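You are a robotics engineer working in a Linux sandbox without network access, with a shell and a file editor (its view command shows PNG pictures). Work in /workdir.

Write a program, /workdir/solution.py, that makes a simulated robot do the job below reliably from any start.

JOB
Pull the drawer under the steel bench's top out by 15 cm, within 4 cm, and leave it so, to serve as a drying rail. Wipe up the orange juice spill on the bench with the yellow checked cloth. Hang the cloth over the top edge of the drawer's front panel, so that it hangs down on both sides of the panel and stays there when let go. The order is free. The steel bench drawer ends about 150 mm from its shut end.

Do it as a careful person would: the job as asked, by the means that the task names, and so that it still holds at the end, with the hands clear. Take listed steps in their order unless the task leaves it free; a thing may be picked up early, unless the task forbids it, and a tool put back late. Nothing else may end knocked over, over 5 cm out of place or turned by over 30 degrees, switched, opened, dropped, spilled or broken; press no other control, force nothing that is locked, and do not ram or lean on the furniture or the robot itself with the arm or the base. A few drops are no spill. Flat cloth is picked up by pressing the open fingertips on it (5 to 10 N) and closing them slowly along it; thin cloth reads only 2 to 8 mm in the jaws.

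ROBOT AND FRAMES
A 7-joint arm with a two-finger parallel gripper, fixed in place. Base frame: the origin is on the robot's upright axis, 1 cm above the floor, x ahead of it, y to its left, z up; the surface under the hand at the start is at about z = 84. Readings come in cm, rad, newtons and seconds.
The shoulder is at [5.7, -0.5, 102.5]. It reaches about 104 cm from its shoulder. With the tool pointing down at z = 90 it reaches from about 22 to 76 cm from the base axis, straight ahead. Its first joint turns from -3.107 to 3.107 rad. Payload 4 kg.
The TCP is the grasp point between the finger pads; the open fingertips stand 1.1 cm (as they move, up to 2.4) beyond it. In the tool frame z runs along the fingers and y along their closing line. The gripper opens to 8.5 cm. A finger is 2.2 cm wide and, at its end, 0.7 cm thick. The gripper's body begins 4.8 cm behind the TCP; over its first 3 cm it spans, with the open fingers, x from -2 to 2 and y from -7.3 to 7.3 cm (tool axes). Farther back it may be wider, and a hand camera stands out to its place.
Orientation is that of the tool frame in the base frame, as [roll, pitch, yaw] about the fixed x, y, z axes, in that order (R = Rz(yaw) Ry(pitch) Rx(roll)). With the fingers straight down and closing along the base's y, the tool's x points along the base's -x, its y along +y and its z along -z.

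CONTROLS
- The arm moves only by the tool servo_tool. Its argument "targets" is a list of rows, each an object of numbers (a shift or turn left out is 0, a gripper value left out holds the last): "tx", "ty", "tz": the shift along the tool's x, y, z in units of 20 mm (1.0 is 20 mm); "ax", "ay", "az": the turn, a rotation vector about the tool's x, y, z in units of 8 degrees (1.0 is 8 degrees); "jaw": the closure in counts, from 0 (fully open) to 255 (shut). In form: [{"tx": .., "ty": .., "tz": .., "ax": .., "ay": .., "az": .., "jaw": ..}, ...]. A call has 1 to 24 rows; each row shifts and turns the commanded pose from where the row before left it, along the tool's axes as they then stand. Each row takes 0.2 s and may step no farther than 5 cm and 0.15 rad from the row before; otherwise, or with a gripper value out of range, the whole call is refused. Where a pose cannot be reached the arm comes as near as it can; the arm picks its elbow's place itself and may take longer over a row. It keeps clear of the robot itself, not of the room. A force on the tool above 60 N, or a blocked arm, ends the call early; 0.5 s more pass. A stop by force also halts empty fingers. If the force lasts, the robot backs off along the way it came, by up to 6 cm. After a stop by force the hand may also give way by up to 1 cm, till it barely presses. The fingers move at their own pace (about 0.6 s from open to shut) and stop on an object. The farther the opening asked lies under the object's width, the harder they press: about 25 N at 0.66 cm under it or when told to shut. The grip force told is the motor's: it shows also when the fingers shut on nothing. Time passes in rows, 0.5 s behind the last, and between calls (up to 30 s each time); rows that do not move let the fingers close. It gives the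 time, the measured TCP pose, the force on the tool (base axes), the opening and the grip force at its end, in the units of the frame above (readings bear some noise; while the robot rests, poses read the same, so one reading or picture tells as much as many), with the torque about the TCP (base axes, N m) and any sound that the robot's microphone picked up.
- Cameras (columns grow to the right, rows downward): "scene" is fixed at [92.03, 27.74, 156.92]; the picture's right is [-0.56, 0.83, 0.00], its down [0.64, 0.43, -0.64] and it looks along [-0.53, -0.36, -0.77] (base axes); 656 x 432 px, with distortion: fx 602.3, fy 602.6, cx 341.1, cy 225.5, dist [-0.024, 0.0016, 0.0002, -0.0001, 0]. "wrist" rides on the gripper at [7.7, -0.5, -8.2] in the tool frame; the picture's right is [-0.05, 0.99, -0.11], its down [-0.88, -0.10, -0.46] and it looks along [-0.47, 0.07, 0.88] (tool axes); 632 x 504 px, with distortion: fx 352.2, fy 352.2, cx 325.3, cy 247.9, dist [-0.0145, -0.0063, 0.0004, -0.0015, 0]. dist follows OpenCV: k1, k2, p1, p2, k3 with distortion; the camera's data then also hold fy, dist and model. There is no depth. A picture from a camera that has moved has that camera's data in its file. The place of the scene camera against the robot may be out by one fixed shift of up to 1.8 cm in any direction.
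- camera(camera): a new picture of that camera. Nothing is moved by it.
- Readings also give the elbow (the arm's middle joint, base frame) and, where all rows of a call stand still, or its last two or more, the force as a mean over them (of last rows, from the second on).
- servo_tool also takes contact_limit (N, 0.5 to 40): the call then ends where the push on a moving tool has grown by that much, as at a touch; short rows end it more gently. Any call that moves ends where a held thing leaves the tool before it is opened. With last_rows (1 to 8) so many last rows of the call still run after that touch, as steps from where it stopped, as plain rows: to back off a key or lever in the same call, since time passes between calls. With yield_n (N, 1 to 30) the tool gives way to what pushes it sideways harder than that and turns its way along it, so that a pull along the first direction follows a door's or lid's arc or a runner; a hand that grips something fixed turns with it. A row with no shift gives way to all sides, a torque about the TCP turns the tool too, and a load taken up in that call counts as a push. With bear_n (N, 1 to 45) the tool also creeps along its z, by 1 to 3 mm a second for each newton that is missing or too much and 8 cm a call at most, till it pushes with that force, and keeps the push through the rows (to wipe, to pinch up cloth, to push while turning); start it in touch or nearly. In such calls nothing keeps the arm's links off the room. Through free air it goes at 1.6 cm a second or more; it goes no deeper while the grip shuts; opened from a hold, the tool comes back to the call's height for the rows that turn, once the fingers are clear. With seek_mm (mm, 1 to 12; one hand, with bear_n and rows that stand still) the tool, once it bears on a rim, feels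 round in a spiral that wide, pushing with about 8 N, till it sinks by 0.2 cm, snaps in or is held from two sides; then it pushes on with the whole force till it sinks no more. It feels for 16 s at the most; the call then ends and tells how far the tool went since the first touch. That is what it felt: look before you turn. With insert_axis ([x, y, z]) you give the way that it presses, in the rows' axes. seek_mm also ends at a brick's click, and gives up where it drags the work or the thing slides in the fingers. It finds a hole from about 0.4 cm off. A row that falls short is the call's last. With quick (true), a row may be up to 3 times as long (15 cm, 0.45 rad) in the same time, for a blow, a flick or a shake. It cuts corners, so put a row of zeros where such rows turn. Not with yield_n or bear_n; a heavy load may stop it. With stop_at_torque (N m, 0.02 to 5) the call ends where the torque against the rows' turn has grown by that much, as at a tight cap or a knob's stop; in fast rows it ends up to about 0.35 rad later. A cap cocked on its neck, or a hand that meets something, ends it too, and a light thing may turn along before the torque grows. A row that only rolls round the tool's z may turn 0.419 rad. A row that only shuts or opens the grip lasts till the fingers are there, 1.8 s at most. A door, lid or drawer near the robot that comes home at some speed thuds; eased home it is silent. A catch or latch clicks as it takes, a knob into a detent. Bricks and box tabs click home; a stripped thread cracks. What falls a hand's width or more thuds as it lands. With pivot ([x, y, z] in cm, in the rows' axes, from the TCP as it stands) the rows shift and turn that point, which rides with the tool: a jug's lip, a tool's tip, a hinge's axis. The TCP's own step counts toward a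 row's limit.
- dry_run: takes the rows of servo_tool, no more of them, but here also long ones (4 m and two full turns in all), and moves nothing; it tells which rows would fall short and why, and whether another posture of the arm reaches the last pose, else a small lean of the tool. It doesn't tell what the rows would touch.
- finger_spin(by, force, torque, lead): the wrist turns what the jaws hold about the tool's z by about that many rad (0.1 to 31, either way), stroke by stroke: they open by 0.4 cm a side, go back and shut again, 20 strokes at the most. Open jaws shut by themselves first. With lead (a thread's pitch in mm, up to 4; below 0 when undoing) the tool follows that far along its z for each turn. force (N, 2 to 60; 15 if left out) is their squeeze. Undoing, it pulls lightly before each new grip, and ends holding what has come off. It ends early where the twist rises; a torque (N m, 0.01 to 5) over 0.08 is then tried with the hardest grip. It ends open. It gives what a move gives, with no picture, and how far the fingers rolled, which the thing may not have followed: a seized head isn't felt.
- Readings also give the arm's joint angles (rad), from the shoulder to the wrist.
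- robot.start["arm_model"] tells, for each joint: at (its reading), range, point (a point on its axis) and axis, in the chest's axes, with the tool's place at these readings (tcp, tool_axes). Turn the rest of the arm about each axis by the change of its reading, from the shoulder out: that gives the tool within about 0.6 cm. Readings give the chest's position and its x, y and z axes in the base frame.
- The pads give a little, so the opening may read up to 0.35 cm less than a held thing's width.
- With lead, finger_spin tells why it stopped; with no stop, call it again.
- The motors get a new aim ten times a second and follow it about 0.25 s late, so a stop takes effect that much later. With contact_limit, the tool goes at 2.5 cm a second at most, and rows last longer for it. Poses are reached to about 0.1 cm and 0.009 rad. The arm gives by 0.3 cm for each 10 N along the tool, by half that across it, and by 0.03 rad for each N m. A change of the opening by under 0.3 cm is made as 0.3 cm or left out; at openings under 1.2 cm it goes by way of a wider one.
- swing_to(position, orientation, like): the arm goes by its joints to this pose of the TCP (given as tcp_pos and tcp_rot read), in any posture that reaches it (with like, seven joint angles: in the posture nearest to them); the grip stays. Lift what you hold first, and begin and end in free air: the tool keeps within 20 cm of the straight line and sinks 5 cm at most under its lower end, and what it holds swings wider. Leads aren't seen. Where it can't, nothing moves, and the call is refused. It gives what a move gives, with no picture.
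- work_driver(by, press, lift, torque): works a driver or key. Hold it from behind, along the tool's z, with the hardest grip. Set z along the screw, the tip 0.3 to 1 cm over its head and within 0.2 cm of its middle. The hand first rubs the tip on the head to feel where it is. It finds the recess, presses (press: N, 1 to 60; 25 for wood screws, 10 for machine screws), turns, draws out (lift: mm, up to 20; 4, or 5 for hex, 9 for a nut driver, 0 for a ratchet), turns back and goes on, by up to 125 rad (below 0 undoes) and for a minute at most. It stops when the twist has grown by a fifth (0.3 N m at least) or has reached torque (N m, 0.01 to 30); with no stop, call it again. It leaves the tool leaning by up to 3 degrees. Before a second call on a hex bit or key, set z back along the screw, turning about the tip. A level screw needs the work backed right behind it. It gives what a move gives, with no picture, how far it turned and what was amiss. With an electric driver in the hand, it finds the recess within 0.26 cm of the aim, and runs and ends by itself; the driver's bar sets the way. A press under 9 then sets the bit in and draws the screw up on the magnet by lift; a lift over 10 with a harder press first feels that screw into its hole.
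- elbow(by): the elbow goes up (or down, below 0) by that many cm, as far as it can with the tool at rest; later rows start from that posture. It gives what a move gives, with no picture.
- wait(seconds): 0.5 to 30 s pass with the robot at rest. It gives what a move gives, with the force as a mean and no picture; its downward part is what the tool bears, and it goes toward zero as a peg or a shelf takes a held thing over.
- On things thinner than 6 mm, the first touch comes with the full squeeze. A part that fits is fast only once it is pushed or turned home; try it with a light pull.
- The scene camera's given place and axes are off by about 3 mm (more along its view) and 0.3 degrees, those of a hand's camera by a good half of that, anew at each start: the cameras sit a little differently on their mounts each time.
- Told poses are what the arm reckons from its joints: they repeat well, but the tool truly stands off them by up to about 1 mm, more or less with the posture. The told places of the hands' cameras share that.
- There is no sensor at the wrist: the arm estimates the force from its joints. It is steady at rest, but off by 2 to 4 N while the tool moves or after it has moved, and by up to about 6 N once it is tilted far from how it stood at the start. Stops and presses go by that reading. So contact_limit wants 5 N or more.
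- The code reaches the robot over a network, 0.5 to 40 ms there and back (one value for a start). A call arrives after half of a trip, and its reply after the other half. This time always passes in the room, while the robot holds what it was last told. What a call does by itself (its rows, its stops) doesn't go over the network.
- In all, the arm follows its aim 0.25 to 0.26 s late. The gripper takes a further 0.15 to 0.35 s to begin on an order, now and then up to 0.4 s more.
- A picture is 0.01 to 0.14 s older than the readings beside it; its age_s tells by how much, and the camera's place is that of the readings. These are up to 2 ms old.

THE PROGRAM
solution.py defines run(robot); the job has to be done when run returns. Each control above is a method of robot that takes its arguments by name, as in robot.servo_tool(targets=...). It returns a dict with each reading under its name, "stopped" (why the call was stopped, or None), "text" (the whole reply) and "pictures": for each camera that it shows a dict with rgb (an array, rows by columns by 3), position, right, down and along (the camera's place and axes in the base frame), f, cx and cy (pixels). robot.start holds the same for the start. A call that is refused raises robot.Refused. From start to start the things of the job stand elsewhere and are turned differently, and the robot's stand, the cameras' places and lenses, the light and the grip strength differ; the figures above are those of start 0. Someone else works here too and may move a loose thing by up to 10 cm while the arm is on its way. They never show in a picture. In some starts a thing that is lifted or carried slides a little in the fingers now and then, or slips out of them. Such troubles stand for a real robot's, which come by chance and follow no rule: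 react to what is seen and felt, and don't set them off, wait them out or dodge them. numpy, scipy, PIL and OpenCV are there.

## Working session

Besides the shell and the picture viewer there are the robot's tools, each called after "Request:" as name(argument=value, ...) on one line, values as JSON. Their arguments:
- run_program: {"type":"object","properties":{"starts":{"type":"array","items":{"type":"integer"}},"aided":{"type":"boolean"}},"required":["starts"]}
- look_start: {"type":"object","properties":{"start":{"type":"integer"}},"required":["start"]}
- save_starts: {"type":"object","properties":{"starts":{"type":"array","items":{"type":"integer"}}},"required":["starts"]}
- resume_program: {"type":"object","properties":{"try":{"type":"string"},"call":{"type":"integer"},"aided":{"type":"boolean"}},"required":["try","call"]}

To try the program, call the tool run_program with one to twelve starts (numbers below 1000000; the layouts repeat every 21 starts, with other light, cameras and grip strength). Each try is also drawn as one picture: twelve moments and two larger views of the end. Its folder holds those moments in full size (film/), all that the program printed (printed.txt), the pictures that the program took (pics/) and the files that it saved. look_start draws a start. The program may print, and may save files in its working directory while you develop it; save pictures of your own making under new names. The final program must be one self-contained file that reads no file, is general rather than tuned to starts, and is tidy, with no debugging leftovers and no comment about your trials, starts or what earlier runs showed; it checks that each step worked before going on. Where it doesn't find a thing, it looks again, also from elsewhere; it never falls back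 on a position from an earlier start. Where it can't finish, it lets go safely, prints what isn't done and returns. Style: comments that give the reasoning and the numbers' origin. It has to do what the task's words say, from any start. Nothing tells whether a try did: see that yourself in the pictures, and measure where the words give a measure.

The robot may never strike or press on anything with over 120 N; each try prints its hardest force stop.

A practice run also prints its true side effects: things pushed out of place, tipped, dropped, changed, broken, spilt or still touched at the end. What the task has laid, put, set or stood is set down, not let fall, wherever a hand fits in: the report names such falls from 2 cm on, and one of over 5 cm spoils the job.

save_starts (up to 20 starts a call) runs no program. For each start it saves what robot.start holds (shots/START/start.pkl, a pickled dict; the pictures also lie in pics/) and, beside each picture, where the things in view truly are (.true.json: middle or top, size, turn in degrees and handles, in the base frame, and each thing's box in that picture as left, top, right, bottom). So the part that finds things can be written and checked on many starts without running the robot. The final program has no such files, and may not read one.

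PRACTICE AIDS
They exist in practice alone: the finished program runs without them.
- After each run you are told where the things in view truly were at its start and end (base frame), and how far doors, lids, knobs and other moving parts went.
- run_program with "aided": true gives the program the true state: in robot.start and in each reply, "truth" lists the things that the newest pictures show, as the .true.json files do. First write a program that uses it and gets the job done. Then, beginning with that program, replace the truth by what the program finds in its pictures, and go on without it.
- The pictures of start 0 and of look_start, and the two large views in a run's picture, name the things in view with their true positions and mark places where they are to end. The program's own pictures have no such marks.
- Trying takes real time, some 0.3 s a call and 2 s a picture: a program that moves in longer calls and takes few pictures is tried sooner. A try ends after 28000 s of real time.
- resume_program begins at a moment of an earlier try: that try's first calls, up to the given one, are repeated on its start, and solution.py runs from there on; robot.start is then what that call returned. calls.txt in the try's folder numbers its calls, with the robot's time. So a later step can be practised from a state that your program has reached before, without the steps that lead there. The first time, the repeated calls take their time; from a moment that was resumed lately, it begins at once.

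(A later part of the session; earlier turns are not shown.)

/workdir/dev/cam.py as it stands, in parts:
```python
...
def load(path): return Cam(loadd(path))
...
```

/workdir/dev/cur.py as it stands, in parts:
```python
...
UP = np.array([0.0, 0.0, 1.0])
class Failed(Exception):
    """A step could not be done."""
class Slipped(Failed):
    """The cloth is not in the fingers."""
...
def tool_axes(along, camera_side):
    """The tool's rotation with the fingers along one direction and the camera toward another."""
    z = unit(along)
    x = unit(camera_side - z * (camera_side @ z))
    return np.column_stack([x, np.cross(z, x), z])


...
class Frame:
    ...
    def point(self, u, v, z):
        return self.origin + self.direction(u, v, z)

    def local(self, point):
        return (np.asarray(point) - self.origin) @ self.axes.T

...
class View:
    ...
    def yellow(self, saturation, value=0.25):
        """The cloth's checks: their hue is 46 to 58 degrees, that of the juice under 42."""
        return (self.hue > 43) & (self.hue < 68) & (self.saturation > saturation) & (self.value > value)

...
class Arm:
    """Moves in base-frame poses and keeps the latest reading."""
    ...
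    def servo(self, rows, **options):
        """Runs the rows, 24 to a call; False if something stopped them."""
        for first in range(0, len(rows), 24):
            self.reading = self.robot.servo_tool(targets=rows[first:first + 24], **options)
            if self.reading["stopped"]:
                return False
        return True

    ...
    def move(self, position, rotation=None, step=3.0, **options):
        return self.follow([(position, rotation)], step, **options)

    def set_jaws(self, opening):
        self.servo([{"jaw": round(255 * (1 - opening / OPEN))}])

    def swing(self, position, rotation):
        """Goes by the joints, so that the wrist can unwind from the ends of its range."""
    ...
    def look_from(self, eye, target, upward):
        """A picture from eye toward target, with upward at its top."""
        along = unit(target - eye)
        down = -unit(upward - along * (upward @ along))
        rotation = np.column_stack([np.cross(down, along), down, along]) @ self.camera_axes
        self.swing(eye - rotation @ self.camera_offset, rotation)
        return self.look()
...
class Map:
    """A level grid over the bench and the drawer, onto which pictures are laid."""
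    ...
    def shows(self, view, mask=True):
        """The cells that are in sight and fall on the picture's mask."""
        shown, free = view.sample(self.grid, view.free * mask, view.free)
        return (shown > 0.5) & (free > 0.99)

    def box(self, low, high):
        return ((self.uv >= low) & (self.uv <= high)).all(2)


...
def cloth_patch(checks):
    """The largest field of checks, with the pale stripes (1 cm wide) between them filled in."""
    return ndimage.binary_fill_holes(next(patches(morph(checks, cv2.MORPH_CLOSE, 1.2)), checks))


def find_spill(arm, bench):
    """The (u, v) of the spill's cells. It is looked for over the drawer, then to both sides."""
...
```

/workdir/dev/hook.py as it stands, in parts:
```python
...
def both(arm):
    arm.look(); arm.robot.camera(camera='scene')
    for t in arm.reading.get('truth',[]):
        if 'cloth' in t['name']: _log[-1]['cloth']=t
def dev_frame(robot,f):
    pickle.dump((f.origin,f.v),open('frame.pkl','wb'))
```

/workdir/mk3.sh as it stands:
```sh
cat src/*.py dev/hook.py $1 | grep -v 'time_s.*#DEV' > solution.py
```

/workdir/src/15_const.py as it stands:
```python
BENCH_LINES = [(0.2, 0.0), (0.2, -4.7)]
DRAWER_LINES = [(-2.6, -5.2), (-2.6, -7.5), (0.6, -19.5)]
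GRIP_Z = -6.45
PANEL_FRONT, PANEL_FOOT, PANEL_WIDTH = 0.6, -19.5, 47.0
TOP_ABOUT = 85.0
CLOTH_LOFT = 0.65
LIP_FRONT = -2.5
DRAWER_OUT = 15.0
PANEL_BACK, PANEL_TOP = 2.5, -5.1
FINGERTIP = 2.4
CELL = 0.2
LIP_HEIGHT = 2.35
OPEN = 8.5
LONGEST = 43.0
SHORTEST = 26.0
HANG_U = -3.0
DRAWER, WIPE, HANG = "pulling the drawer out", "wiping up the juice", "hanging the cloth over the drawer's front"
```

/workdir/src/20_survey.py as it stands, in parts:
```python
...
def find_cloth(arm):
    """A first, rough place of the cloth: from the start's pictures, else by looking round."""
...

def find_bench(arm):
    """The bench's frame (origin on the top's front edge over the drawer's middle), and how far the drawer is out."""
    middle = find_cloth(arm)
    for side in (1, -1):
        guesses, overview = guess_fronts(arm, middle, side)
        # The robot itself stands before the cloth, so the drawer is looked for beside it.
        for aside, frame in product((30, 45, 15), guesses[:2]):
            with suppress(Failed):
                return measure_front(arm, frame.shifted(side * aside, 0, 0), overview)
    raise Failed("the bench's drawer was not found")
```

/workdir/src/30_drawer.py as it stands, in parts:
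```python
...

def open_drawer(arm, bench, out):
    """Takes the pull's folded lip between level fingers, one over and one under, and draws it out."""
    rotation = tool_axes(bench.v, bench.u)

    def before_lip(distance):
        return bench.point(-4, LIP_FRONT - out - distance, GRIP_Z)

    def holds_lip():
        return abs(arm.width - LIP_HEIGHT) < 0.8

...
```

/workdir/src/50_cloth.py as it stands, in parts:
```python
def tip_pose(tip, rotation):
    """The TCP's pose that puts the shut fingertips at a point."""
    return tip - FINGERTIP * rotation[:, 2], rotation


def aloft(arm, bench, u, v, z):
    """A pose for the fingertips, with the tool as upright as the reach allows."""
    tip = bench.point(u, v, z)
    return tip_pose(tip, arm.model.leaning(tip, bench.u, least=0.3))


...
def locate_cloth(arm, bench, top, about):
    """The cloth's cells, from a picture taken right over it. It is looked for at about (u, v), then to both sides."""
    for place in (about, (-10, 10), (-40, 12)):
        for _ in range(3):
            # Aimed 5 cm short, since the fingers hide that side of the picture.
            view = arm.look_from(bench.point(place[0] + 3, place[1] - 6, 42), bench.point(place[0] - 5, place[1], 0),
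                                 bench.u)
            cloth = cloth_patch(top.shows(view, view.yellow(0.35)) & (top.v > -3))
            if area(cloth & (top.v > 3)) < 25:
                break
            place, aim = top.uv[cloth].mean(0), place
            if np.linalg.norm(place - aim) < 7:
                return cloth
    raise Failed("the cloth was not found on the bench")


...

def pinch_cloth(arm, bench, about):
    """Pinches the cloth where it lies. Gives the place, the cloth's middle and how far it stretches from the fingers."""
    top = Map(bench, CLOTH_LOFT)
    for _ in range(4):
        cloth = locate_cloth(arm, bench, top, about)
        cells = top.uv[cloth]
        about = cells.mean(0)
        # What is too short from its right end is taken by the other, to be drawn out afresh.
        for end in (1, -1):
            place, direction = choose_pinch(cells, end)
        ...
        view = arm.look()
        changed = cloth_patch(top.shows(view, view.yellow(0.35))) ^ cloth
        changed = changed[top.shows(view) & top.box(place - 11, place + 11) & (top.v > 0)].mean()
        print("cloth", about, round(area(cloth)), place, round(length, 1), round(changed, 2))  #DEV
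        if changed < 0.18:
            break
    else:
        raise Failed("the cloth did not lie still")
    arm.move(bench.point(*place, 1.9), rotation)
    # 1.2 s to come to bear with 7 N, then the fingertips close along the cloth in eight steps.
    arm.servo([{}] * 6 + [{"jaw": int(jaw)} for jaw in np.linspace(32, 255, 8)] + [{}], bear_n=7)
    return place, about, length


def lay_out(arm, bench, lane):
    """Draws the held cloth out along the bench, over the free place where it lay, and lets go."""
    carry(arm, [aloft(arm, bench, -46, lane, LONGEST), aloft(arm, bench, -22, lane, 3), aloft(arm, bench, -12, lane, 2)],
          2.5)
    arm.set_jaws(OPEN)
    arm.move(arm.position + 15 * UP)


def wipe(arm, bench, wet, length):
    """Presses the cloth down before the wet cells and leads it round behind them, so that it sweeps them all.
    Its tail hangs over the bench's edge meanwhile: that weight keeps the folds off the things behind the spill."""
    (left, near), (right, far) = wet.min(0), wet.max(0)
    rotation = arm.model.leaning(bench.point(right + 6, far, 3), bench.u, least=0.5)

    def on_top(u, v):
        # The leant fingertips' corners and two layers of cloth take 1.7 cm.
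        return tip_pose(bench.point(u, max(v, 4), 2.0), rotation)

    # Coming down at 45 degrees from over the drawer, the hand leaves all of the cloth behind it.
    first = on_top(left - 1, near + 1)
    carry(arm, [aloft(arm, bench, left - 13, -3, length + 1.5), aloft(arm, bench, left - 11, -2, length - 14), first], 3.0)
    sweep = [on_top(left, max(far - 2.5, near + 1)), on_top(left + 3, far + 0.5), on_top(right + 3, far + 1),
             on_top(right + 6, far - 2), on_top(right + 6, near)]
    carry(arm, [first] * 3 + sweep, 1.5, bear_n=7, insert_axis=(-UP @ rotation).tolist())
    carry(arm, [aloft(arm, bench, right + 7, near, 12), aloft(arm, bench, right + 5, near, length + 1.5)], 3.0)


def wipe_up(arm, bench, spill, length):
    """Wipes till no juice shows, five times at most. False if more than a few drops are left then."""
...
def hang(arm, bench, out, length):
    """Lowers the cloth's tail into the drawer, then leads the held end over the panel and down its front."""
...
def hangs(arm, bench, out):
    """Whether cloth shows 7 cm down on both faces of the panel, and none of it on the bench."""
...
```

View /workdir/m1.png

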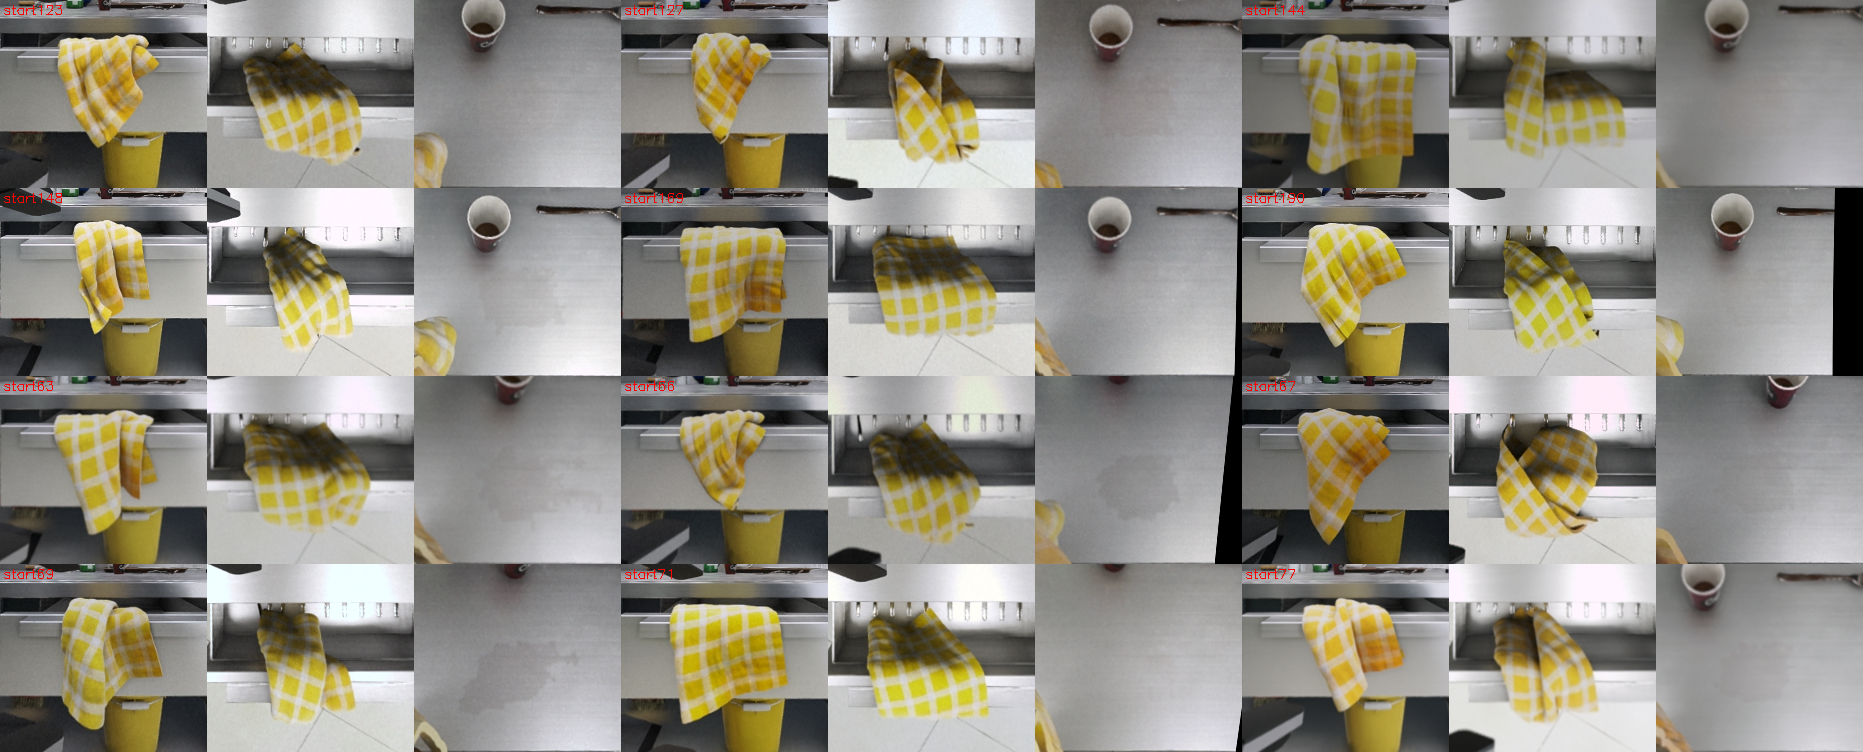

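```bash
cd /workdir && cp -r src src_v1 && python3 - <<'E'
s=open('src/30_drawer.py').read()
s=s.replace('def open_drawer(arm, bench, out):','def slide_drawer(arm, bench, out, goal):')
s=s.replace('one over and one under, and draws it out."""','one over and one under, and slides the drawer to goal."""')
s=s.replace('DRAWER_OUT','goal')
open('src/30_drawer.py','w').write(s)

s=open('src/20_survey.py').read()
s=s.replace('def find_bench(arm):','def find_bench(arm, middle):').replace("    middle = find_cloth(arm)\n","")
open('src/20_survey.py','w').write(s)

s=open('src/15_const.py').read()
s=s.replace("FINGERTIP = 2.4","DRAWER_FLOOR = -18.0\nFINGERTIP = 2.4")
open('src/15_const.py','w').write(s)

s=open('src/50_cloth.py').read()
s=s.replace('''    """The cloth's cells, from a picture taken right over it. It is looked for at about (u, v), then to both sides."""
    for place in (about, (-10, 10), (-40, 12)):
''','''    """The cloth's cells, from a picture taken right over it. It is looked for at about (u, v), then to both sides."""
    for aside in (0, 20, -20):
        place = np.clip(about + (aside, 0), (-60, 5), (0, 30))
''')
s=s.replace('''    arm.move(bench.point(*place, 1.9), rotation)
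    # 1.2 s to come to bear with 7 N, then the fingertips close along the cloth in eight steps.
    arm.servo([{}] * 6 + [{"jaw": int(jaw)} for jaw in np.linspace(32, 255, 8)] + [{}], bear_n=7)
    return place, about, length
''','''    arm.move(bench.point(*place, 1.9), rotation)
    pinch(arm, bear_n=7)
    # Lifted toward its own middle, the cloth is not dragged into what stands round it.
    carry(arm, [(bench.point(*(0.7 * place + 0.3 * about), 13), rotation),
                aloft(arm, bench, *about, length + 1.5 if length > SHORTEST else LONGEST)], 3.0)
    return length
''')
s=s.replace('''def pinch_cloth(arm, bench, about):
    """Pinches the cloth where it lies. Gives the place, the cloth's middle and how far it stretches from the fingers."""''','''def pinch(arm, **options):
    """Gives the fingertips 1.2 s to come to bear, then closes them along the cloth in eight steps."""
    arm.servo([{}] * 6 + [{"jaw": int(jaw)} for jaw in np.linspace(32, 255, 8)] + [{}], **options)


def take_from_bench(arm, bench, about):
    """Pinches the cloth up where it lies. Gives how far it stretched from the fingers."""''')
a=s.index("def lay_out"); z=s.index("def wipe(arm")
s=s[:a]+'''def spot_on_drawer(arm, bench, out):
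    """Where a fallen cloth can be pinched: u, v (as if the drawer were shut) and z. None if the drawer hasn't got it."""
    view = arm.look_from(bench.point(0, -out / 2, 40), bench.point(-8, -out / 2, PANEL_TOP), bench.u)

    def cloth_along(v, z):
        strip = Map(bench, z)
        cloth = cloth_patch(strip.shows(view, view.yellow(0.35, 0.12)))
        u = strip.u[cloth & strip.box((-PANEL_WIDTH / 2, v - 1), (PANEL_WIDTH / 2, v + 1))]
        # A pinch needs a width of 3 cm.
        return np.median(u) if len(u) * CELL ** 2 > 2 * 3 else None

    if cloth_along(5, 0) is not None:
        return None
    # Inside, the gripper's body needs 5 cm from the panel and 9 from the sides; the tips stay over the cutlery.
    for v, z in ((PANEL_FRONT, PANEL_TOP), (PANEL_BACK + 5, DRAWER_FLOOR + 1.3), (PANEL_BACK + 9, DRAWER_FLOOR + 1.3)):
        u = cloth_along(v - out, z)
        if u is not None:
            return np.clip(u, 9 - PANEL_WIDTH / 2 + 1.5, PANEL_WIDTH / 2 - 9 - 1.5), v, z
    return None


def take_from_drawer(arm, bench, u, v, z):
    """Pinches the cloth up with the jaws closing along the panel."""
    rotation = tool_axes(-UP, bench.v)
    arm.swing(bench.point(u, v, 16), rotation)
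    arm.move(bench.point(u, v, PANEL_TOP + 6), rotation)
    arm.move(*tip_pose(bench.point(u, v, z), rotation), step=0.5, contact_limit=8)
    pinch(arm)
    carry(arm, [(bench.point(u, v, 16), rotation), aloft(arm, bench, u, -4, LONGEST)], 3.0)


def lay_out(arm, bench, u, v):
    """Draws the held cloth out over a free place of its own size, and lets go when it lies."""
    carry(arm, [aloft(arm, bench, u, v - 3, LONGEST), aloft(arm, bench, u - 16, v - 3, LONGEST),
                aloft(arm, bench, u + 8, v - 3, 3), aloft(arm, bench, u + 16, v - 3, 2)], 2.5)
    let_go(arm)


def let_go(arm):
    """Opens the jaws and draws the fingers back out of whatever they held."""
    arm.set_jaws(OPEN)
    arm.move(arm.position - 12 * arm.rotation[:, 2])


'''+s[z:]
open('src/50_cloth.py','w').write(s)

open('src/60_main.py','w').write('''

def wipe_and_hang(arm, bench, out, home, undone):
    """Takes the cloth up again wherever it slips, and goes on with what is not yet done. It lay at home (u, v)."""
    spill = find_spill(arm, bench)
    about, fallen = home, None
    for _ in range(10):
        try:
            # Inside the drawer the hand's camera needs 9 cm more room.
            goal = DRAWER_OUT + 9 if fallen and fallen[2] < PANEL_TOP else DRAWER_OUT
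            if abs(out - goal) > 2 and not (fallen and fallen[2] == PANEL_TOP):
                undone.add(DRAWER)
                out = slide_drawer(arm, bench, out, goal)
                if goal == DRAWER_OUT:
                    undone.remove(DRAWER)
            if fallen:
                take_from_drawer(arm, bench, fallen[0], fallen[1] - out, fallen[2])
            else:
                length = take_from_bench(arm, bench, about)
            # Only a cloth that lay stretched out tells how long it hangs.
            if fallen or length < SHORTEST:
                lay_out(arm, bench, *home)
                about, fallen = home, None
                continue
            if WIPE in undone and wipe_up(arm, bench, spill, length):
                undone.remove(WIPE)
            hang(arm, bench, out, length)
            if hangs(arm, bench, out):
                undone.remove(HANG)
                return
        except Slipped:
            print("SLIPPED at", bench.local(arm.position))  #DEV
            both(arm)  #DEV
            let_go(arm)
            arm.move(arm.position + max(20 - bench.local(arm.position)[2], 0) * UP)
        about, fallen = bench.local(arm.position)[:2], spot_on_drawer(arm, bench, out)
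        print("fallen", fallen)  #DEV
    raise Failed("the cloth could not be kept hold of")


def run(robot):
    arm = Arm(robot)
    undone = {DRAWER, WIPE, HANG}
    try:
        cloth = find_cloth(arm)
        bench, out = find_bench(arm, cloth)
        dev_frame(robot, bench)  #DEV
        print("home", bench.local(cloth))  #DEV
        out = slide_drawer(arm, bench, out, DRAWER_OUT)
        undone.remove(DRAWER)
        wipe_and_hang(arm, bench, out, bench.local(cloth)[:2], undone)
    except (Failed, robot.Refused) as reason:
        print(f"Gave up: {reason}.")
    print("Not done: " + "; ".join(sorted(undone)) if undone else "Done.")
''')
E
cat > dev/slip.py <<'E'

_carry=carry; _run=run; _n=[0,0]
def carry(arm,poses,step,**o):
    _n[0]+=1
    if _n[0]==_n[1]:
        rows=arm.rows(poses,step); k=max(1,int(len(rows)*_n[2]))
        arm.servo(rows[:k],**o); arm.set_jaws(3); arm.robot.wait(seconds=.5)
        if 'bear_n' in o: arm.move(arm.position+5*UP)
        arm.set_jaws(0); print('\nRELEASE',_n,arm.width)
        if not arm.holds_cloth: raise Slipped('x')
    _carry(arm,poses,step,**o)
def run(robot):
    h=int(np.asarray(robot.start['pictures']['wrist']['rgb']).astype(int).sum())
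    _n[1]=1+h%7; _n.append((.4,.7,1.)[h//7%3])
    _run(robot)
E
sh mk3.sh dev/slip.py; python3 -c "import solution"
python3 - <<'E'
import pickle,numpy as np
for s in list(range(20))+list(range(21,41)):
    h=int(np.asarray(pickle.load(open(f'/workdir/shots/{s}/start.pkl','rb'))['pictures']['wrist']['rgb']).astype(int).sum()); print((s,1+h%7,(.4,.7,1.)[h//7%3]),end=' ')
E
```

```text
(0, 1, 1.0) (1, 4, 0.4) (2, 7, 0.4) (3, 5, 0.7) (4, 2, 1.0) (5, 5, 0.4) (6, 2, 1.0) (7, 2, 1.0) (8, 4, 0.4) (9, 3, 1.0) (10, 7, 0.7) (11, 3, 0.4) (12, 6, 0.4) (13, 1, 1.0) (14, 6, 1.0) (15, 5, 1.0) (16, 6, 0.7) (17, 3, 1.0) (18, 3, 0.4) (19, 1, 1.0) (21, 5, 0.4) (22, 4, 0.7) (23, 4, 1.0) (24, 4, 0.7) (25, 7, 1.0) (26, 3, 0.4) (27, 5, 1.0) (28, 1, 1.0) (29, 7, 0.7) (30, 1, 0.4) (31, 1, 1.0) (32, 6, 0.7) (33, 2, 0.4) (34, 6, 1.0) (35, 6, 1.0) (36, 2, 1.0) (37, 5, 0.7) (38, 4, 1.0) (39, 5, 0.7) (40, 4, 0.7) 
```

Request:
run_program(starts=[0,30,33,4,11,23,15,14,2,10])

```text
start 0: the program ran to its end; ended at 367 s after 182 calls; force stops 0; side effects: crumb was pushed out of place; crumb was dropped, not set down; picture: runs/022_start0/film.png
truly, at the start (base frame, cm): steel bench drawer middle [81.3, 1.1, 69.9], slid to 0.0 (shut 0.0, open 60.5); cleaning cloth middle [53.3, 15.6, 84.3], its own corners [[29.8, 13.3, 83.8], [55.0, -7.1, 83.8], [75.8, 17.6, 84.3], [50.7, 37.9, 84.6]], 100% lying open; bread crumb middle [58.5, 35.4, 84.4], turned 150.0 degrees; bread crumb middle [57.3, 41.1, 84.4], turned 90.0 degrees; bread crumb middle [64.4, 37.6, 84.3], turned 77.0 degrees; used paper cup middle [84.0, 7.6, 87.0], turned -67.0 degrees; pump bottle of dish soap middle [80.1, 31.1, 90.9], turned -42.0 degrees
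truly, at the end (base frame, cm): steel bench drawer middle [71.8, -10.8, 69.9], slid to 15.22 (shut 0.0, open 60.5); cleaning cloth middle [53.4, -24.3, 75.7], its own corners [[61.3, -17.0, 68.3], [55.9, -16.4, 76.8], [56.7, -29.6, 64.0], [56.9, -28.3, 80.7]], 15% lying open; bread crumb middle [64.5, 24.2, 84.4], turned 38.0 degrees; bread crumb middle [56.7, 25.9, 84.3], turned -63.0 degrees; teaspoon middle [57.0, -6.5, 66.6], turned 51.0 degrees; teaspoon middle [59.9, -8.8, 66.6], turned 51.0 degrees; teaspoon middle [53.6, -5.2, 66.6], turned 60.0 degrees; teaspoon middle [62.8, -11.1, 66.6], turned 51.0 degrees; teaspoon middle [65.7, -13.4, 66.6], turned 51.0 degrees; fork middle [71.0, -15.1, 67.0], turned 51.0 degrees; fork middle [74.0, -17.5, 67.0], turned 51.0 degrees; fork middle [76.9, -19.8, 67.0], turned 51.0 degrees
truly, parts that move: steel bench drawer slides from 0 (shut) to 605 (open) mm: 0 at the start, 0 to 152.2 on the way, 152.2 at the end; cleaning pail handle turns from 93 (shut) to -93 (open) degrees: 93 at the start, 93 to 93 on the way, 93 at the end; pump bottle of dish soap pump slides from 0 (shut) to 13 (open) mm: -0 at the start, -0 to -0 on the way, -0 at the end
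fit 0.42 0.84 0.51 0.9 home [-30.7   14.07   1.35]
out 15.3
cloth [-30.27  14.98] 996 [-16.8   13.51] 33.9 0.04

RELEASE [1, 1, 1.0] 0.0
SLIPPED at [-30.7   14.49  37.23]
fallen None
cloth [-31.79  15.28] 216 [-39.83  13.29] 18.8 0.16
0.95 0.95 cloth [-17.91   8.81] 235 [-23.22   8.53] 14.7 0.08
1.12 1.12 cloth [-14.01   7.45] 216 [-20.35  11.47] 17.1 0.13
1.24 1.21 cloth [-21.27   7.72] 292 [-30.43   7.46] 23.3 0.07
1.4 1.37 cloth [-18.35   8.54] 229 [-29.05  12.35] 22.2 0.05
0.85 0.79 cloth [-18.86   7.25] 249 [-23.15   6.4 ] 16.1 0.07
1.8 1.84 cloth [-16.2  10.1] 216 [-24.37   8.69] 19.0 0.15
1.01 1.01 cloth [-24.14   8.83] 396 [-13.56   5.38] 26.6 0.05
1.67 1.64 1.64 1.64 1.64 left 0.0
1.64 1.51 hangs [7.06 9.6  0.  ]
Done.

start 30: the program ran to its end; ended at 145 s after 80 calls; force stops 0; side effects: none; picture: runs/022_start30/film.png
truly, at the start (base frame, cm): steel bench drawer middle [59.5, -49.9, 71.4], slid to 0.0 (shut 0.0, open 60.5); cleaning cloth middle [53.4, -19.0, 85.9], its own corners [[36.9, -2.1, 85.3], [36.7, -34.4, 85.4], [69.0, -35.2, 85.8], [69.1, -3.0, 86.0]], 100% lying open
truly, at the end (base frame, cm): steel bench drawer middle [44.5, -49.9, 71.4], slid to 14.97 (shut 0.0, open 60.5); cleaning cloth middle [23.6, -42.5, 77.2], its own corners [[27.4, -49.0, 67.7], [20.9, -46.2, 81.7], [17.3, -43.4, 68.9], [29.3, -50.0, 71.4]], 18% lying open; bread crumb middle [55.3, -21.9, 85.9], turned 78.0 degrees; bread crumb middle [55.2, -21.2, 85.9], turned 10.0 degrees; bread crumb middle [56.3, -19.1, 85.8], turned -130.0 degrees; used paper cup middle [67.2, -49.4, 88.5], turned -117.0 degrees; teaspoon middle [38.7, -35.6, 68.2], turned 0.0 degrees; teaspoon middle [38.7, -39.3, 68.2], turned 0.0 degrees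; teaspoon middle [38.7, -31.9, 68.2], turned 0.0 degrees; teaspoon middle [38.7, -43.0, 68.2], turned 0.0 degrees; teaspoon middle [38.7, -46.7, 68.2], turned 0.0 degrees; fork middle [40.7, -51.9, 68.5], turned 0.0 degrees; fork middle [40.7, -55.7, 68.5], turned 0.0 degrees; fork middle [40.7, -59.5, 68.5], turned 0.0 degrees
truly, parts that move: steel bench drawer slides from 0 (shut) to 605 (open) mm: 0 at the start, 0 to 149.7 on the way, 149.7 at the end; cleaning pail handle turns from 93 (shut) to -93 (open) degrees: 93 at the start, 93 to 93 on the way, 93 at the end
fit 0.46 0.83 0.52 0.88 home [-29.45   8.25  -0.95]
out 15.0
cloth [-29.36  13.25] 898 [-16.86  13.47] 34.2 0.03

RELEASE [1, 1, 0.4] 0.0
SLIPPED at [-21.71  13.23  15.45]
fallen None
cloth [-31.68  14.19] 628 [-16.04  16.4 ] 32.3 0.04
0.99 0.99 0.99 0.99 0.99 left 0.0
0.99 0.92 hangs [ 6.98 15.19  0.  ]
Done.

start 33: the program ran to its end; ended at 479 s after 205 calls; force stops 0; side effects: none; picture: runs/022_start33/film.png
truly, at the start (base frame, cm): steel bench drawer middle [70.3, 6.0, 70.0], slid to 0.0 (shut 0.0, open 60.5); cleaning cloth middle [42.8, 21.4, 84.5], its own corners [[19.3, 19.8, 84.0], [43.8, -1.3, 84.0], [65.3, 22.7, 84.5], [40.9, 43.7, 84.7]], 100% lying open
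truly, at the end (base frame, cm): steel bench drawer middle [60.5, -5.6, 70.0], slid to 15.2 (shut 0.0, open 60.5); cleaning cloth middle [41.5, -15.7, 75.8], its own corners [[47.4, -8.2, 66.5], [47.2, -16.2, 70.8], [41.8, -23.5, 62.3], [48.6, -16.9, 81.6]], 18% lying open; bread crumb middle [47.3, 23.1, 84.5], turned 70.0 degrees; bread crumb middle [44.8, 25.2, 84.5], turned 11.0 degrees; teaspoon middle [47.7, 0.8, 66.8], turned 55.0 degrees; teaspoon middle [43.1, 1.6, 66.8], turned 50.0 degrees; teaspoon middle [48.8, -3.3, 66.8], turned 50.0 degrees; teaspoon middle [51.4, -5.6, 66.8], turned 50.0 degrees; teaspoon middle [54.3, -8.0, 66.8], turned 50.0 degrees; fork middle [59.5, -9.8, 67.2], turned 50.0 degrees; fork middle [62.4, -12.3, 67.2], turned 50.0 degrees; fork middle [65.3, -14.8, 67.2], turned 50.0 degrees
truly, parts that move: steel bench drawer slides from 0 (shut) to 605 (open) mm: 0 at the start, 0 to 237.1 on the way, 152 at the end; cleaning pail handle turns from 93 (shut) to -93 (open) degrees: 93 at the start, 93 to 93 on the way, 93 at the end
fit 0.41 0.88 0.5 0.88 home [-30.9   10.3    0.75]
out 14.6
cloth [-30.5   14.33] 1014 [-16.87  13.66] 34.4 0.02
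0.48 
RELEASE [2, 2, 0.4] 0.0
SLIPPED at [-18.87  -3.28  35.51]
fallen (np.float64(-13.0), 7.5, -16.7)
out 23.8
0.0 SLIPPED at [-13.69  -4.55  45.29]
fallen (np.float64(-13.0), 7.5, -16.7)
0.0 SLIPPED at [-13.56  -4.48  45.33]
fallen (np.float64(-13.0), 7.5, -16.7)
0.0 SLIPPED at [-13.45  -4.36  45.21]
fallen (np.float64(-13.0), 7.5, -16.7)
0.0 SLIPPED at [-13.68  -4.35  45.27]
fallen (np.float64(-13.0), 7.5, -16.7)
0.0 SLIPPED at [-13.68  -4.54  45.34]
fallen (np.float64(-13.0), 7.5, -16.7)
0.0 SLIPPED at [-13.59  -4.35  45.21]
fallen (np.float64(-13.0), 7.5, -16.7)
0.0 SLIPPED at [-13.52  -4.42  45.29]
fallen (np.float64(-13.0), 7.5, -16.7)
0.29 0.24 out 15.3
cloth [-24.49   8.19] 362 [-10.64  10.79] 30.6 0.06
0.67 0.67 0.67 0.67 0.67 left 0.0
0.67 0.67 hangs [ 7.21 14.16  0.  ]
Done.

start 4: the program ran to its end; ended at 133 s after 69 calls; force stops 0; side effects: none; picture: runs/022_start4/film.png
truly, at the start (base frame, cm): steel bench drawer middle [89.7, -5.2, 71.5], slid to 0.0 (shut 0.0, open 60.5); cleaning cloth middle [62.7, 11.1, 86.0], its own corners [[39.2, 10.5, 85.4], [62.9, -11.5, 85.5], [85.2, 11.7, 86.0], [61.6, 33.5, 86.1]], 100% lying open
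truly, at the end (base frame, cm): steel bench drawer middle [79.5, -16.4, 71.5], slid to 15.11 (shut 0.0, open 60.5); cleaning cloth middle [61.2, -27.1, 78.2], its own corners [[72.8, -25.4, 68.6], [63.8, -30.3, 82.4], [64.6, -31.4, 82.7], [59.7, -16.0, 68.4]], 24% lying open; used paper cup middle [95.7, -2.4, 88.6], turned -43.0 degrees; bread crumb middle [75.0, 21.2, 85.9], turned 48.0 degrees; teaspoon middle [66.1, -9.2, 68.3], turned 42.0 degrees; teaspoon middle [62.2, -8.5, 68.3], turned 48.0 degrees; teaspoon middle [67.7, -13.6, 68.3], turned 48.0 degrees; teaspoon middle [73.1, -13.0, 68.3], turned 38.0 degrees; teaspoon middle [73.2, -18.5, 68.3], turned 48.0 degrees; fork middle [78.3, -20.6, 68.6], turned 48.0 degrees; fork middle [81.1, -23.1, 68.6], turned 48.0 degrees; fork middle [84.0, -25.7, 68.6], turned 48.0 degrees
truly, parts that move: steel bench drawer slides from 0 (shut) to 605 (open) mm: 0 at the start, 0 to 151.1 on the way, 151.1 at the end; cleaning pail handle turns from 93 (shut) to -93 (open) degrees: 93 at the start, 93 to 93 on the way, 93 at the end; pump bottle of dish soap pump slides from 0 (shut) to 13 (open) mm: -0 at the start, -0 to -0 on the way, -0 at the end
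fit 0.4 0.8 0.5 0.88 home [-31.57  16.39  -0.65]
out 15.0
cloth [-30.39  14.9 ] 997 [-16.74  14.19] 33.4 0.04
0.47 
RELEASE [2, 2, 1.0] 0.47
0.47 0.47 0.47 0.47 left 5.0
0.47 0.47 0.47 0.47 left 0.0
0.47 0.47 hangs [ 7.79 20.4   0.  ]
Done.

start 11: the program ran to its end; ended at 342 s after 171 calls; force stops 0; side effects: cloth is still touched; picture: runs/022_start11/film.png
truly, at the start (base frame, cm): steel bench drawer middle [82.6, -13.0, 69.9], slid to 0.0 (shut 0.0, open 60.5); cleaning cloth middle [58.7, 7.5, 84.4], its own corners [[35.3, 10.7, 83.8], [55.1, -14.9, 83.8], [81.0, 4.4, 84.3], [61.2, 29.8, 84.6]], 100% lying open
truly, at the end (base frame, cm): steel bench drawer middle [71.3, -21.9, 69.9], slid to 14.41 (shut 0.0, open 60.5); cleaning cloth middle [67.0, -8.6, 87.1], its own corners [[69.1, -1.2, 84.6], [68.3, -11.5, 87.1], [68.7, -10.7, 88.2], [67.2, -5.3, 86.4]], 14% lying open; bread crumb middle [65.6, 9.4, 84.4], turned 39.0 degrees; bread crumb middle [62.7, 9.2, 84.3], turned -12.0 degrees; used paper cup middle [86.2, -4.2, 87.0], turned 6.0 degrees; bread crumb middle [65.3, 14.7, 84.3], turned -159.0 degrees; teaspoon middle [59.2, -12.8, 66.7], turned 36.0 degrees; teaspoon middle [63.1, -14.7, 66.7], turned 27.0 degrees; teaspoon middle [55.6, -11.4, 66.7], turned 38.0 degrees; teaspoon middle [58.4, -20.6, 66.7], turned 25.0 degrees; teaspoon middle [64.7, -23.0, 66.7], turned 38.0 degrees; fork middle [69.5, -25.9, 67.0], turned 38.0 degrees; pump bottle of dish soap middle [92.9, 15.4, 90.9], turned -84.0 degrees; used fork middle [99.5, -18.5, 85.1], turned -56.0 degrees; water bottle middle [84.9, 29.1, 94.7], turned -16.0 degrees; used teaspoon middle [103.8, -15.1, 84.8], turned -44.0 degrees
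truly, parts that move: steel bench drawer slides from 0 (shut) to 605 (open) mm: 0 at the start, 0 to 144.1 on the way, 144.1 at the end; cleaning pail handle turns from 93 (shut) to -93 (open) degrees: 93 at the start, 93 to 93 on the way, 93 at the end; pump bottle of dish soap pump slides from 0 (shut) to 13 (open) mm: -0 at the start, -0 to -0 on the way, -0 at the end
fit 0.42 0.81 0.5 0.88 home [-31.67  13.82   0.85]
out 14.4
cloth [-30.82  14.54] 982 [-17.33  13.95] 33.7 0.03
0.7 0.7 
RELEASE [3, 3, 0.4] 0.0
SLIPPED at [-4.79 15.41  7.9 ]
fallen None
cloth [-8.53  6.45] 206 [-11.31   7.24] 14.9 0.05
1.31 1.31 cloth [-15.66   7.02] 178 [-19.64   5.25] 12.4 0.12
1.66 1.66 cloth [-12.79   9.98] 127 [-16.48   7.36] 11.3 0.23
cloth [-12.71  10.02] 127 [-14.57  12.19] 9.3 0.1
1.95 1.82 cloth [-12.34  10.76] 123 [-16.1  10.8] 11.1 0.17
2.11 2.11 cloth [-12.05  10.71] 139 [-16.56  10.4 ] 12.3 0.15
2.24 2.24 cloth [-11.36  10.44] 141 [-16.33   9.96] 12.6 0.12
2.4 2.4 cloth [-11.52  10.74] 149 [-15.51   9.61] 12.3 0.09
2.05 1.95 cloth [-13.03  11.22] 124 [-17.06  13.64] 11.8 0.19
cloth [-12.82  11.02] 123 [-17.27  13.38] 11.9 0.19
cloth [-12.89  11.18] 126 [-17.09  13.51] 11.8 0.19
cloth [-12.91  11.09] 126 [-17.19  13.26] 11.8 0.19
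Gave up: the cloth did not lie still.
Not done: hanging the cloth over the drawer's front; wiping up the juice

start 23: the program ran to its end; ended at 98 s after 58 calls; force stops 0; side effects: none; picture: runs/022_start23/film.png
truly, at the start (base frame, cm): steel bench drawer middle [84.9, 2.0, 69.9], slid to 0.0 (shut 0.0, open 60.5); cleaning cloth middle [57.2, 17.0, 84.4], its own corners [[33.7, 15.1, 83.9], [58.5, -5.7, 83.9], [79.7, 18.7, 84.4], [55.0, 39.3, 85.0]], 100% lying open
truly, at the end (base frame, cm): steel bench drawer middle [75.6, -9.3, 69.9], slid to 14.64 (shut 0.0, open 60.5); cleaning cloth middle [84.6, -11.2, 86.2], its own corners [[78.5, -18.9, 84.4], [84.9, -15.1, 85.4], [87.2, -17.9, 84.4], [80.3, -6.5, 84.4]], 21% lying open; used paper cup middle [90.5, 9.0, 87.0], turned -75.0 degrees
truly, parts that move: steel bench drawer slides from 0 (shut) to 605 (open) mm: 0 at the start, 0 to 146.4 on the way, 146.4 at the end; cleaning pail handle turns from 93 (shut) to -93 (open) degrees: 93 at the start, 93 to 93 on the way, 93 at the end
fit 0.39 0.82 0.49 0.89 home [-34.38  14.18   0.55]
out 14.6
cloth [-30.7   14.74] 997 [-17.07  14.79] 33.4 0.02
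0.85 0.85 0.85 
RELEASE [4, 4, 1.0] 0.0
SLIPPED at [ 7.76  7.61 35.65]
fallen None
Gave up: the arm did not get where it was sent.
Not done: hanging the cloth over the drawer's front; wiping up the juice

start 15: the program ran to its end; ended at 172 s after 81 calls; force stops 0; side effects: none; picture: runs/022_start15/film.png
truly, at the start (base frame, cm): steel bench drawer middle [84.3, -13.7, 70.7], slid to 0.0 (shut 0.0, open 60.5); cleaning cloth middle [59.2, 5.4, 85.1], its own corners [[35.7, 7.2, 84.6], [56.9, -17.2, 84.6], [81.7, 3.6, 85.1], [60.4, 27.8, 85.8]], 100% lying open; bread crumb middle [68.0, 21.2, 85.2], turned 129.0 degrees; lid middle [79.8, 23.8, 105.8], turned -103.0 degrees; water bottle middle [79.8, 23.8, 95.5], turned -103.0 degrees
truly, at the end (base frame, cm): steel bench drawer middle [66.0, -29.8, 70.7], slid to 24.33 (shut 0.0, open 60.5); cleaning cloth middle [67.3, -6.1, 87.0], its own corners [[63.8, 7.5, 86.0], [61.6, -3.2, 86.1], [60.2, -1.9, 85.1], [74.5, -0.1, 85.5]], 26% lying open; teaspoon middle [59.5, -31.3, 67.4], turned 41.0 degrees; teaspoon middle [57.2, -28.7, 67.4], turned 42.0 degrees; teaspoon middle [55.8, -26.7, 67.4], turned 54.0 degrees; teaspoon middle [53.2, -23.8, 67.4], turned 56.0 degrees; teaspoon middle [50.2, -21.7, 67.4], turned 58.0 degrees; fork middle [64.5, -33.9, 67.8], turned 41.0 degrees; fork middle [67.0, -36.7, 67.8], turned 41.0 degrees; fork middle [69.5, -39.6, 67.8], turned 41.0 degrees; fork middle [72.0, -42.4, 67.8], turned 41.0 degrees; fork middle [74.5, -45.3, 67.8], turned 41.0 degrees
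truly, parts that move: steel bench drawer slides from 0 (shut) to 605 (open) mm: 0 at the start, 0 to 243.3 on the way, 243.3 at the end; cleaning pail handle turns from 93 (shut) to -93 (open) degrees: 93 at the start, 93 to 93 on the way, 93 at the end; pump bottle of dish soap pump slides from 0 (shut) to 13 (open) mm: -0 at the start, -0 to -0 on the way, -0 at the end
fit 0.43 0.87 0.5 0.88 home [-31.59  15.12  -0.05]
out 15.2
cloth [-30.53  15.01] 999 [-16.93  14.44] 33.9 0.03
0.84 0.84 0.8 0.84 
RELEASE [5, 5, 1.0] 0.0
SLIPPED at [-13.44  -3.83  37.62]
fallen (np.float64(-13.0), 7.5, -16.7)
out 24.3
0.96 0.96 Gave up: the arm did not get where it was sent.
Not done: hanging the cloth over the drawer's front; pulling the drawer out; wiping up the juice

start 14: the program ran to its end; ended at 272 s after 135 calls; force stops 0; side effects: none; picture: runs/022_start14/film.png
truly, at the start (base frame, cm): steel bench drawer middle [86.7, -6.8, 70.7], slid to 0.0 (shut 0.0, open 60.5); cleaning cloth middle [60.5, 10.7, 85.1], its own corners [[36.9, 10.9, 84.6], [59.6, -12.0, 84.6], [83.0, 10.3, 85.1], [60.3, 33.0, 85.3]], 100% lying open; bread crumb middle [69.7, 29.0, 85.1], turned -11.0 degrees; bread crumb middle [71.9, 26.0, 85.2], turned 116.0 degrees; bread crumb middle [75.8, 28.1, 85.1], turned 75.0 degrees; lid middle [79.9, 34.3, 105.8], turned -69.0 degrees; water bottle middle [79.9, 34.3, 95.5], turned -69.0 degrees; used paper cup middle [82.9, 2.7, 87.8], turned -79.0 degrees
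truly, at the end (base frame, cm): steel bench drawer middle [75.6, -17.9, 70.7], slid to 15.73 (shut 0.0, open 60.5); cleaning cloth middle [57.6, -28.3, 76.9], its own corners [[54.4, -31.1, 65.8], [66.6, -24.2, 75.1], [59.4, -17.5, 67.0], [50.9, -24.1, 80.9]], 19% lying open; bread crumb middle [68.7, 7.5, 85.2], turned 171.0 degrees; bread crumb middle [69.5, 7.8, 85.1], turned -65.0 degrees; used paper cup middle [82.9, 2.7, 87.8], turned -79.0 degrees; teaspoon middle [61.3, -12.0, 67.4], turned 45.0 degrees; teaspoon middle [58.7, -9.4, 67.4], turned 45.0 degrees; teaspoon middle [64.0, -14.7, 67.4], turned 45.0 degrees; teaspoon middle [66.8, -17.4, 67.4], turned 48.0 degrees; teaspoon middle [69.3, -19.9, 67.4], turned 46.0 degrees; fork middle [74.3, -22.1, 67.8], turned 45.0 degrees; fork middle [77.0, -24.8, 67.8], turned 45.0 degrees; used fork middle [100.1, -10.3, 85.9], turned -49.0 degrees; fork middle [79.7, -27.4, 67.8], turned 45.0 degrees
truly, parts that move: steel bench drawer slides from 0 (shut) to 605 (open) mm: 0 at the start, 0 to 237.1 on the way, 157.3 at the end; cleaning pail handle turns from 93 (shut) to -93 (open) degrees: 93 at the start, 93 to 93 on the way, 93 at the end; pump bottle of dish soap pump slides from 0 (shut) to 13 (open) mm: -0 at the start, -0 to -0 on the way, -0 at the end
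fit 0.48 0.89 0.57 0.9 home [-30.51  15.27  -0.05]
out 14.4
cloth [-30.44  14.55] 983 [-16.95  14.21] 33.8 0.03
0.76 0.76 0.76 0.76 0.76 left 0.0

RELEASE [6, 6, 1.0] 0.0
SLIPPED at [-3.71 -6.31 18.36]
fallen (np.float64(-4.399999999998997), 7.5, -16.7)
out 23.5
1.95 1.91 out 15.6
cloth [-17.32  13.17] 218 [-25.6   17.39] 18.5 0.04
0.53 0.53 cloth [-27.8   13.22] 339 [-13.8   10.91] 30.9 0.03
1.16 1.16 1.16 hangs [6.41 8.37 0.  ]
Done.

start 2: the program ran to its end; ended at 251 s after 126 calls; force stops 0; side effects: none; picture: runs/022_start2/film.png
truly, at the start (base frame, cm): steel bench drawer middle [84.9, 2.0, 69.9], slid to 0.0 (shut 0.0, open 60.5); cleaning cloth middle [57.2, 17.0, 84.4], its own corners [[33.7, 15.1, 83.9], [58.5, -5.6, 83.9], [79.7, 18.7, 84.4], [55.0, 39.3, 85.0]], 100% lying open
truly, at the end (base frame, cm): steel bench drawer middle [75.6, -9.3, 69.9], slid to 14.68 (shut 0.0, open 60.5); cleaning cloth middle [58.7, -19.9, 76.0], its own corners [[62.4, -22.9, 81.0], [55.8, -10.8, 66.3], [63.2, -15.1, 66.4], [58.0, -25.2, 81.6]], 22% lying open; bread crumb middle [63.7, 18.8, 84.4], turned 81.0 degrees; bread crumb middle [64.2, 19.6, 84.4], turned -55.0 degrees; bread crumb middle [60.2, 19.6, 84.4], turned -68.0 degrees; teaspoon middle [61.1, -4.9, 66.7], turned 51.0 degrees; teaspoon middle [63.7, -7.1, 66.7], turned 50.0 degrees; teaspoon middle [58.2, -2.5, 66.7], turned 50.0 degrees; bread crumb middle [69.4, 30.3, 84.4], turned 63.0 degrees; bread crumb middle [66.0, 32.0, 84.4], turned 94.0 degrees; fork middle [74.7, -13.5, 67.1], turned 50.0 degrees; fork middle [77.6, -16.0, 67.1], turned 50.0 degrees; pump bottle of dish soap middle [84.9, 31.5, 91.0], turned -61.0 degrees; bread crumb middle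 [56.7, 35.9, 84.4], turned 2.0 degrees; bread crumb middle [70.0, 36.4, 84.3], turned 74.0 degrees; fork middle [80.5, -18.4, 67.1], turned 50.0 degrees
truly, parts that move: steel bench drawer slides from 0 (shut) to 605 (open) mm: 0 at the start, 0 to 146.8 on the way, 146.8 at the end; cleaning pail handle turns from 93 (shut) to -93 (open) degrees: 93 at the start, 93 to 93 on the way, 93 at the end; pump bottle of dish soap pump slides from 0 (shut) to 13 (open) mm: -0 at the start, -0 to -0 on the way, -0 at the end
fit 0.4 0.87 0.49 0.88 home [-30.39  14.53   0.75]
out 14.6
cloth [-30.28  15.49] 977 [-16.97  14.08] 34.3 0.04
0.57 0.57 0.57 0.57 0.57 left 4.16
0.57 
RELEASE [7, 7, 0.4] 0.0
SLIPPED at [-3.76 16.99  8.57]
fallen None
cloth [-8.12  9.13] 214 [-11.89   6.65] 17.9 0.05
1.41 1.41 cloth [-13.51   9.94] 267 [-18.83  14.35] 18.0 0.07
1.08 1.05 cloth [-16.75   7.17] 242 [-26.15   5.25] 21.4 0.03
0.99 0.99 cloth [-18.28   6.  ] 302 [-6.49  6.79] 26.3 0.05
0.81 0.81 0.75 0.75 0.75 left 0.0
0.75 0.75 hangs [4.   7.53 0.  ]
Done.

start 10: the program ran to its end; ended at 110 s after 61 calls; force stops 0; side effects: none; picture: runs/022_start10/film.png
truly, at the start (base frame, cm): steel bench drawer middle [58.6, -61.2, 70.3], slid to 0.0 (shut 0.0, open 60.5); cleaning cloth middle [51.6, -30.5, 84.7], its own corners [[34.7, -14.0, 84.2], [35.4, -46.3, 84.2], [67.7, -46.2, 84.7], [66.9, -14.0, 85.2]], 100% lying open; bread crumb middle [71.3, -24.6, 84.6], turned 22.0 degrees; bread crumb middle [75.3, -16.7, 84.8], turned 62.0 degrees; bread crumb middle [75.8, -24.2, 84.7], turned 21.0 degrees; bread crumb middle [74.5, -30.2, 84.8], turned 73.0 degrees; pump bottle of dish soap pump middle [81.2, -36.1, 100.3], slid to -0.0 (shut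 0.0, open 1.3); lid middle [85.6, -25.7, 105.4], turned -109.0 degrees
truly, at the end (base frame, cm): steel bench drawer middle [44.1, -61.6, 70.3], slid to 14.52 (shut 0.0, open 60.5); cleaning cloth middle [45.2, -57.8, 85.3], its own corners [[31.9, -51.8, 77.2], [48.6, -63.7, 84.7], [50.7, -65.9, 84.7], [36.3, -53.1, 77.1]], 29% lying open; used paper cup middle [69.9, -52.6, 87.4], turned -124.0 degrees
truly, parts that move: steel bench drawer slides from 0 (shut) to 605 (open) mm: 0 at the start, 0 to 145.2 on the way, 145.2 at the end; pump bottle of dish soap pump slides from 0 (shut) to 13 (open) mm: -0 at the start, -0 to -0 on the way, -0 at the end; cleaning pail handle turns from 93 (shut) to -93 (open) degrees: 93 at the start, 93 to 93 on the way, 93 at the end
fit 0.4 0.77 0.47 0.87 home [-31.33  16.03   0.55]
out 14.6
cloth [-30.9   14.71] 1023 [-16.92  14.97] 33.7 0.02
0.64 0.52 0.52 0.52 0.52 left 2.16
0.52 
RELEASE [7, 7, 0.7] 0.0
SLIPPED at [ 4.16 16.62  7.64]
fallen None
Gave up: the arm did not get where it was sent.
Not done: hanging the cloth over the drawer's front; wiping up the juice
```

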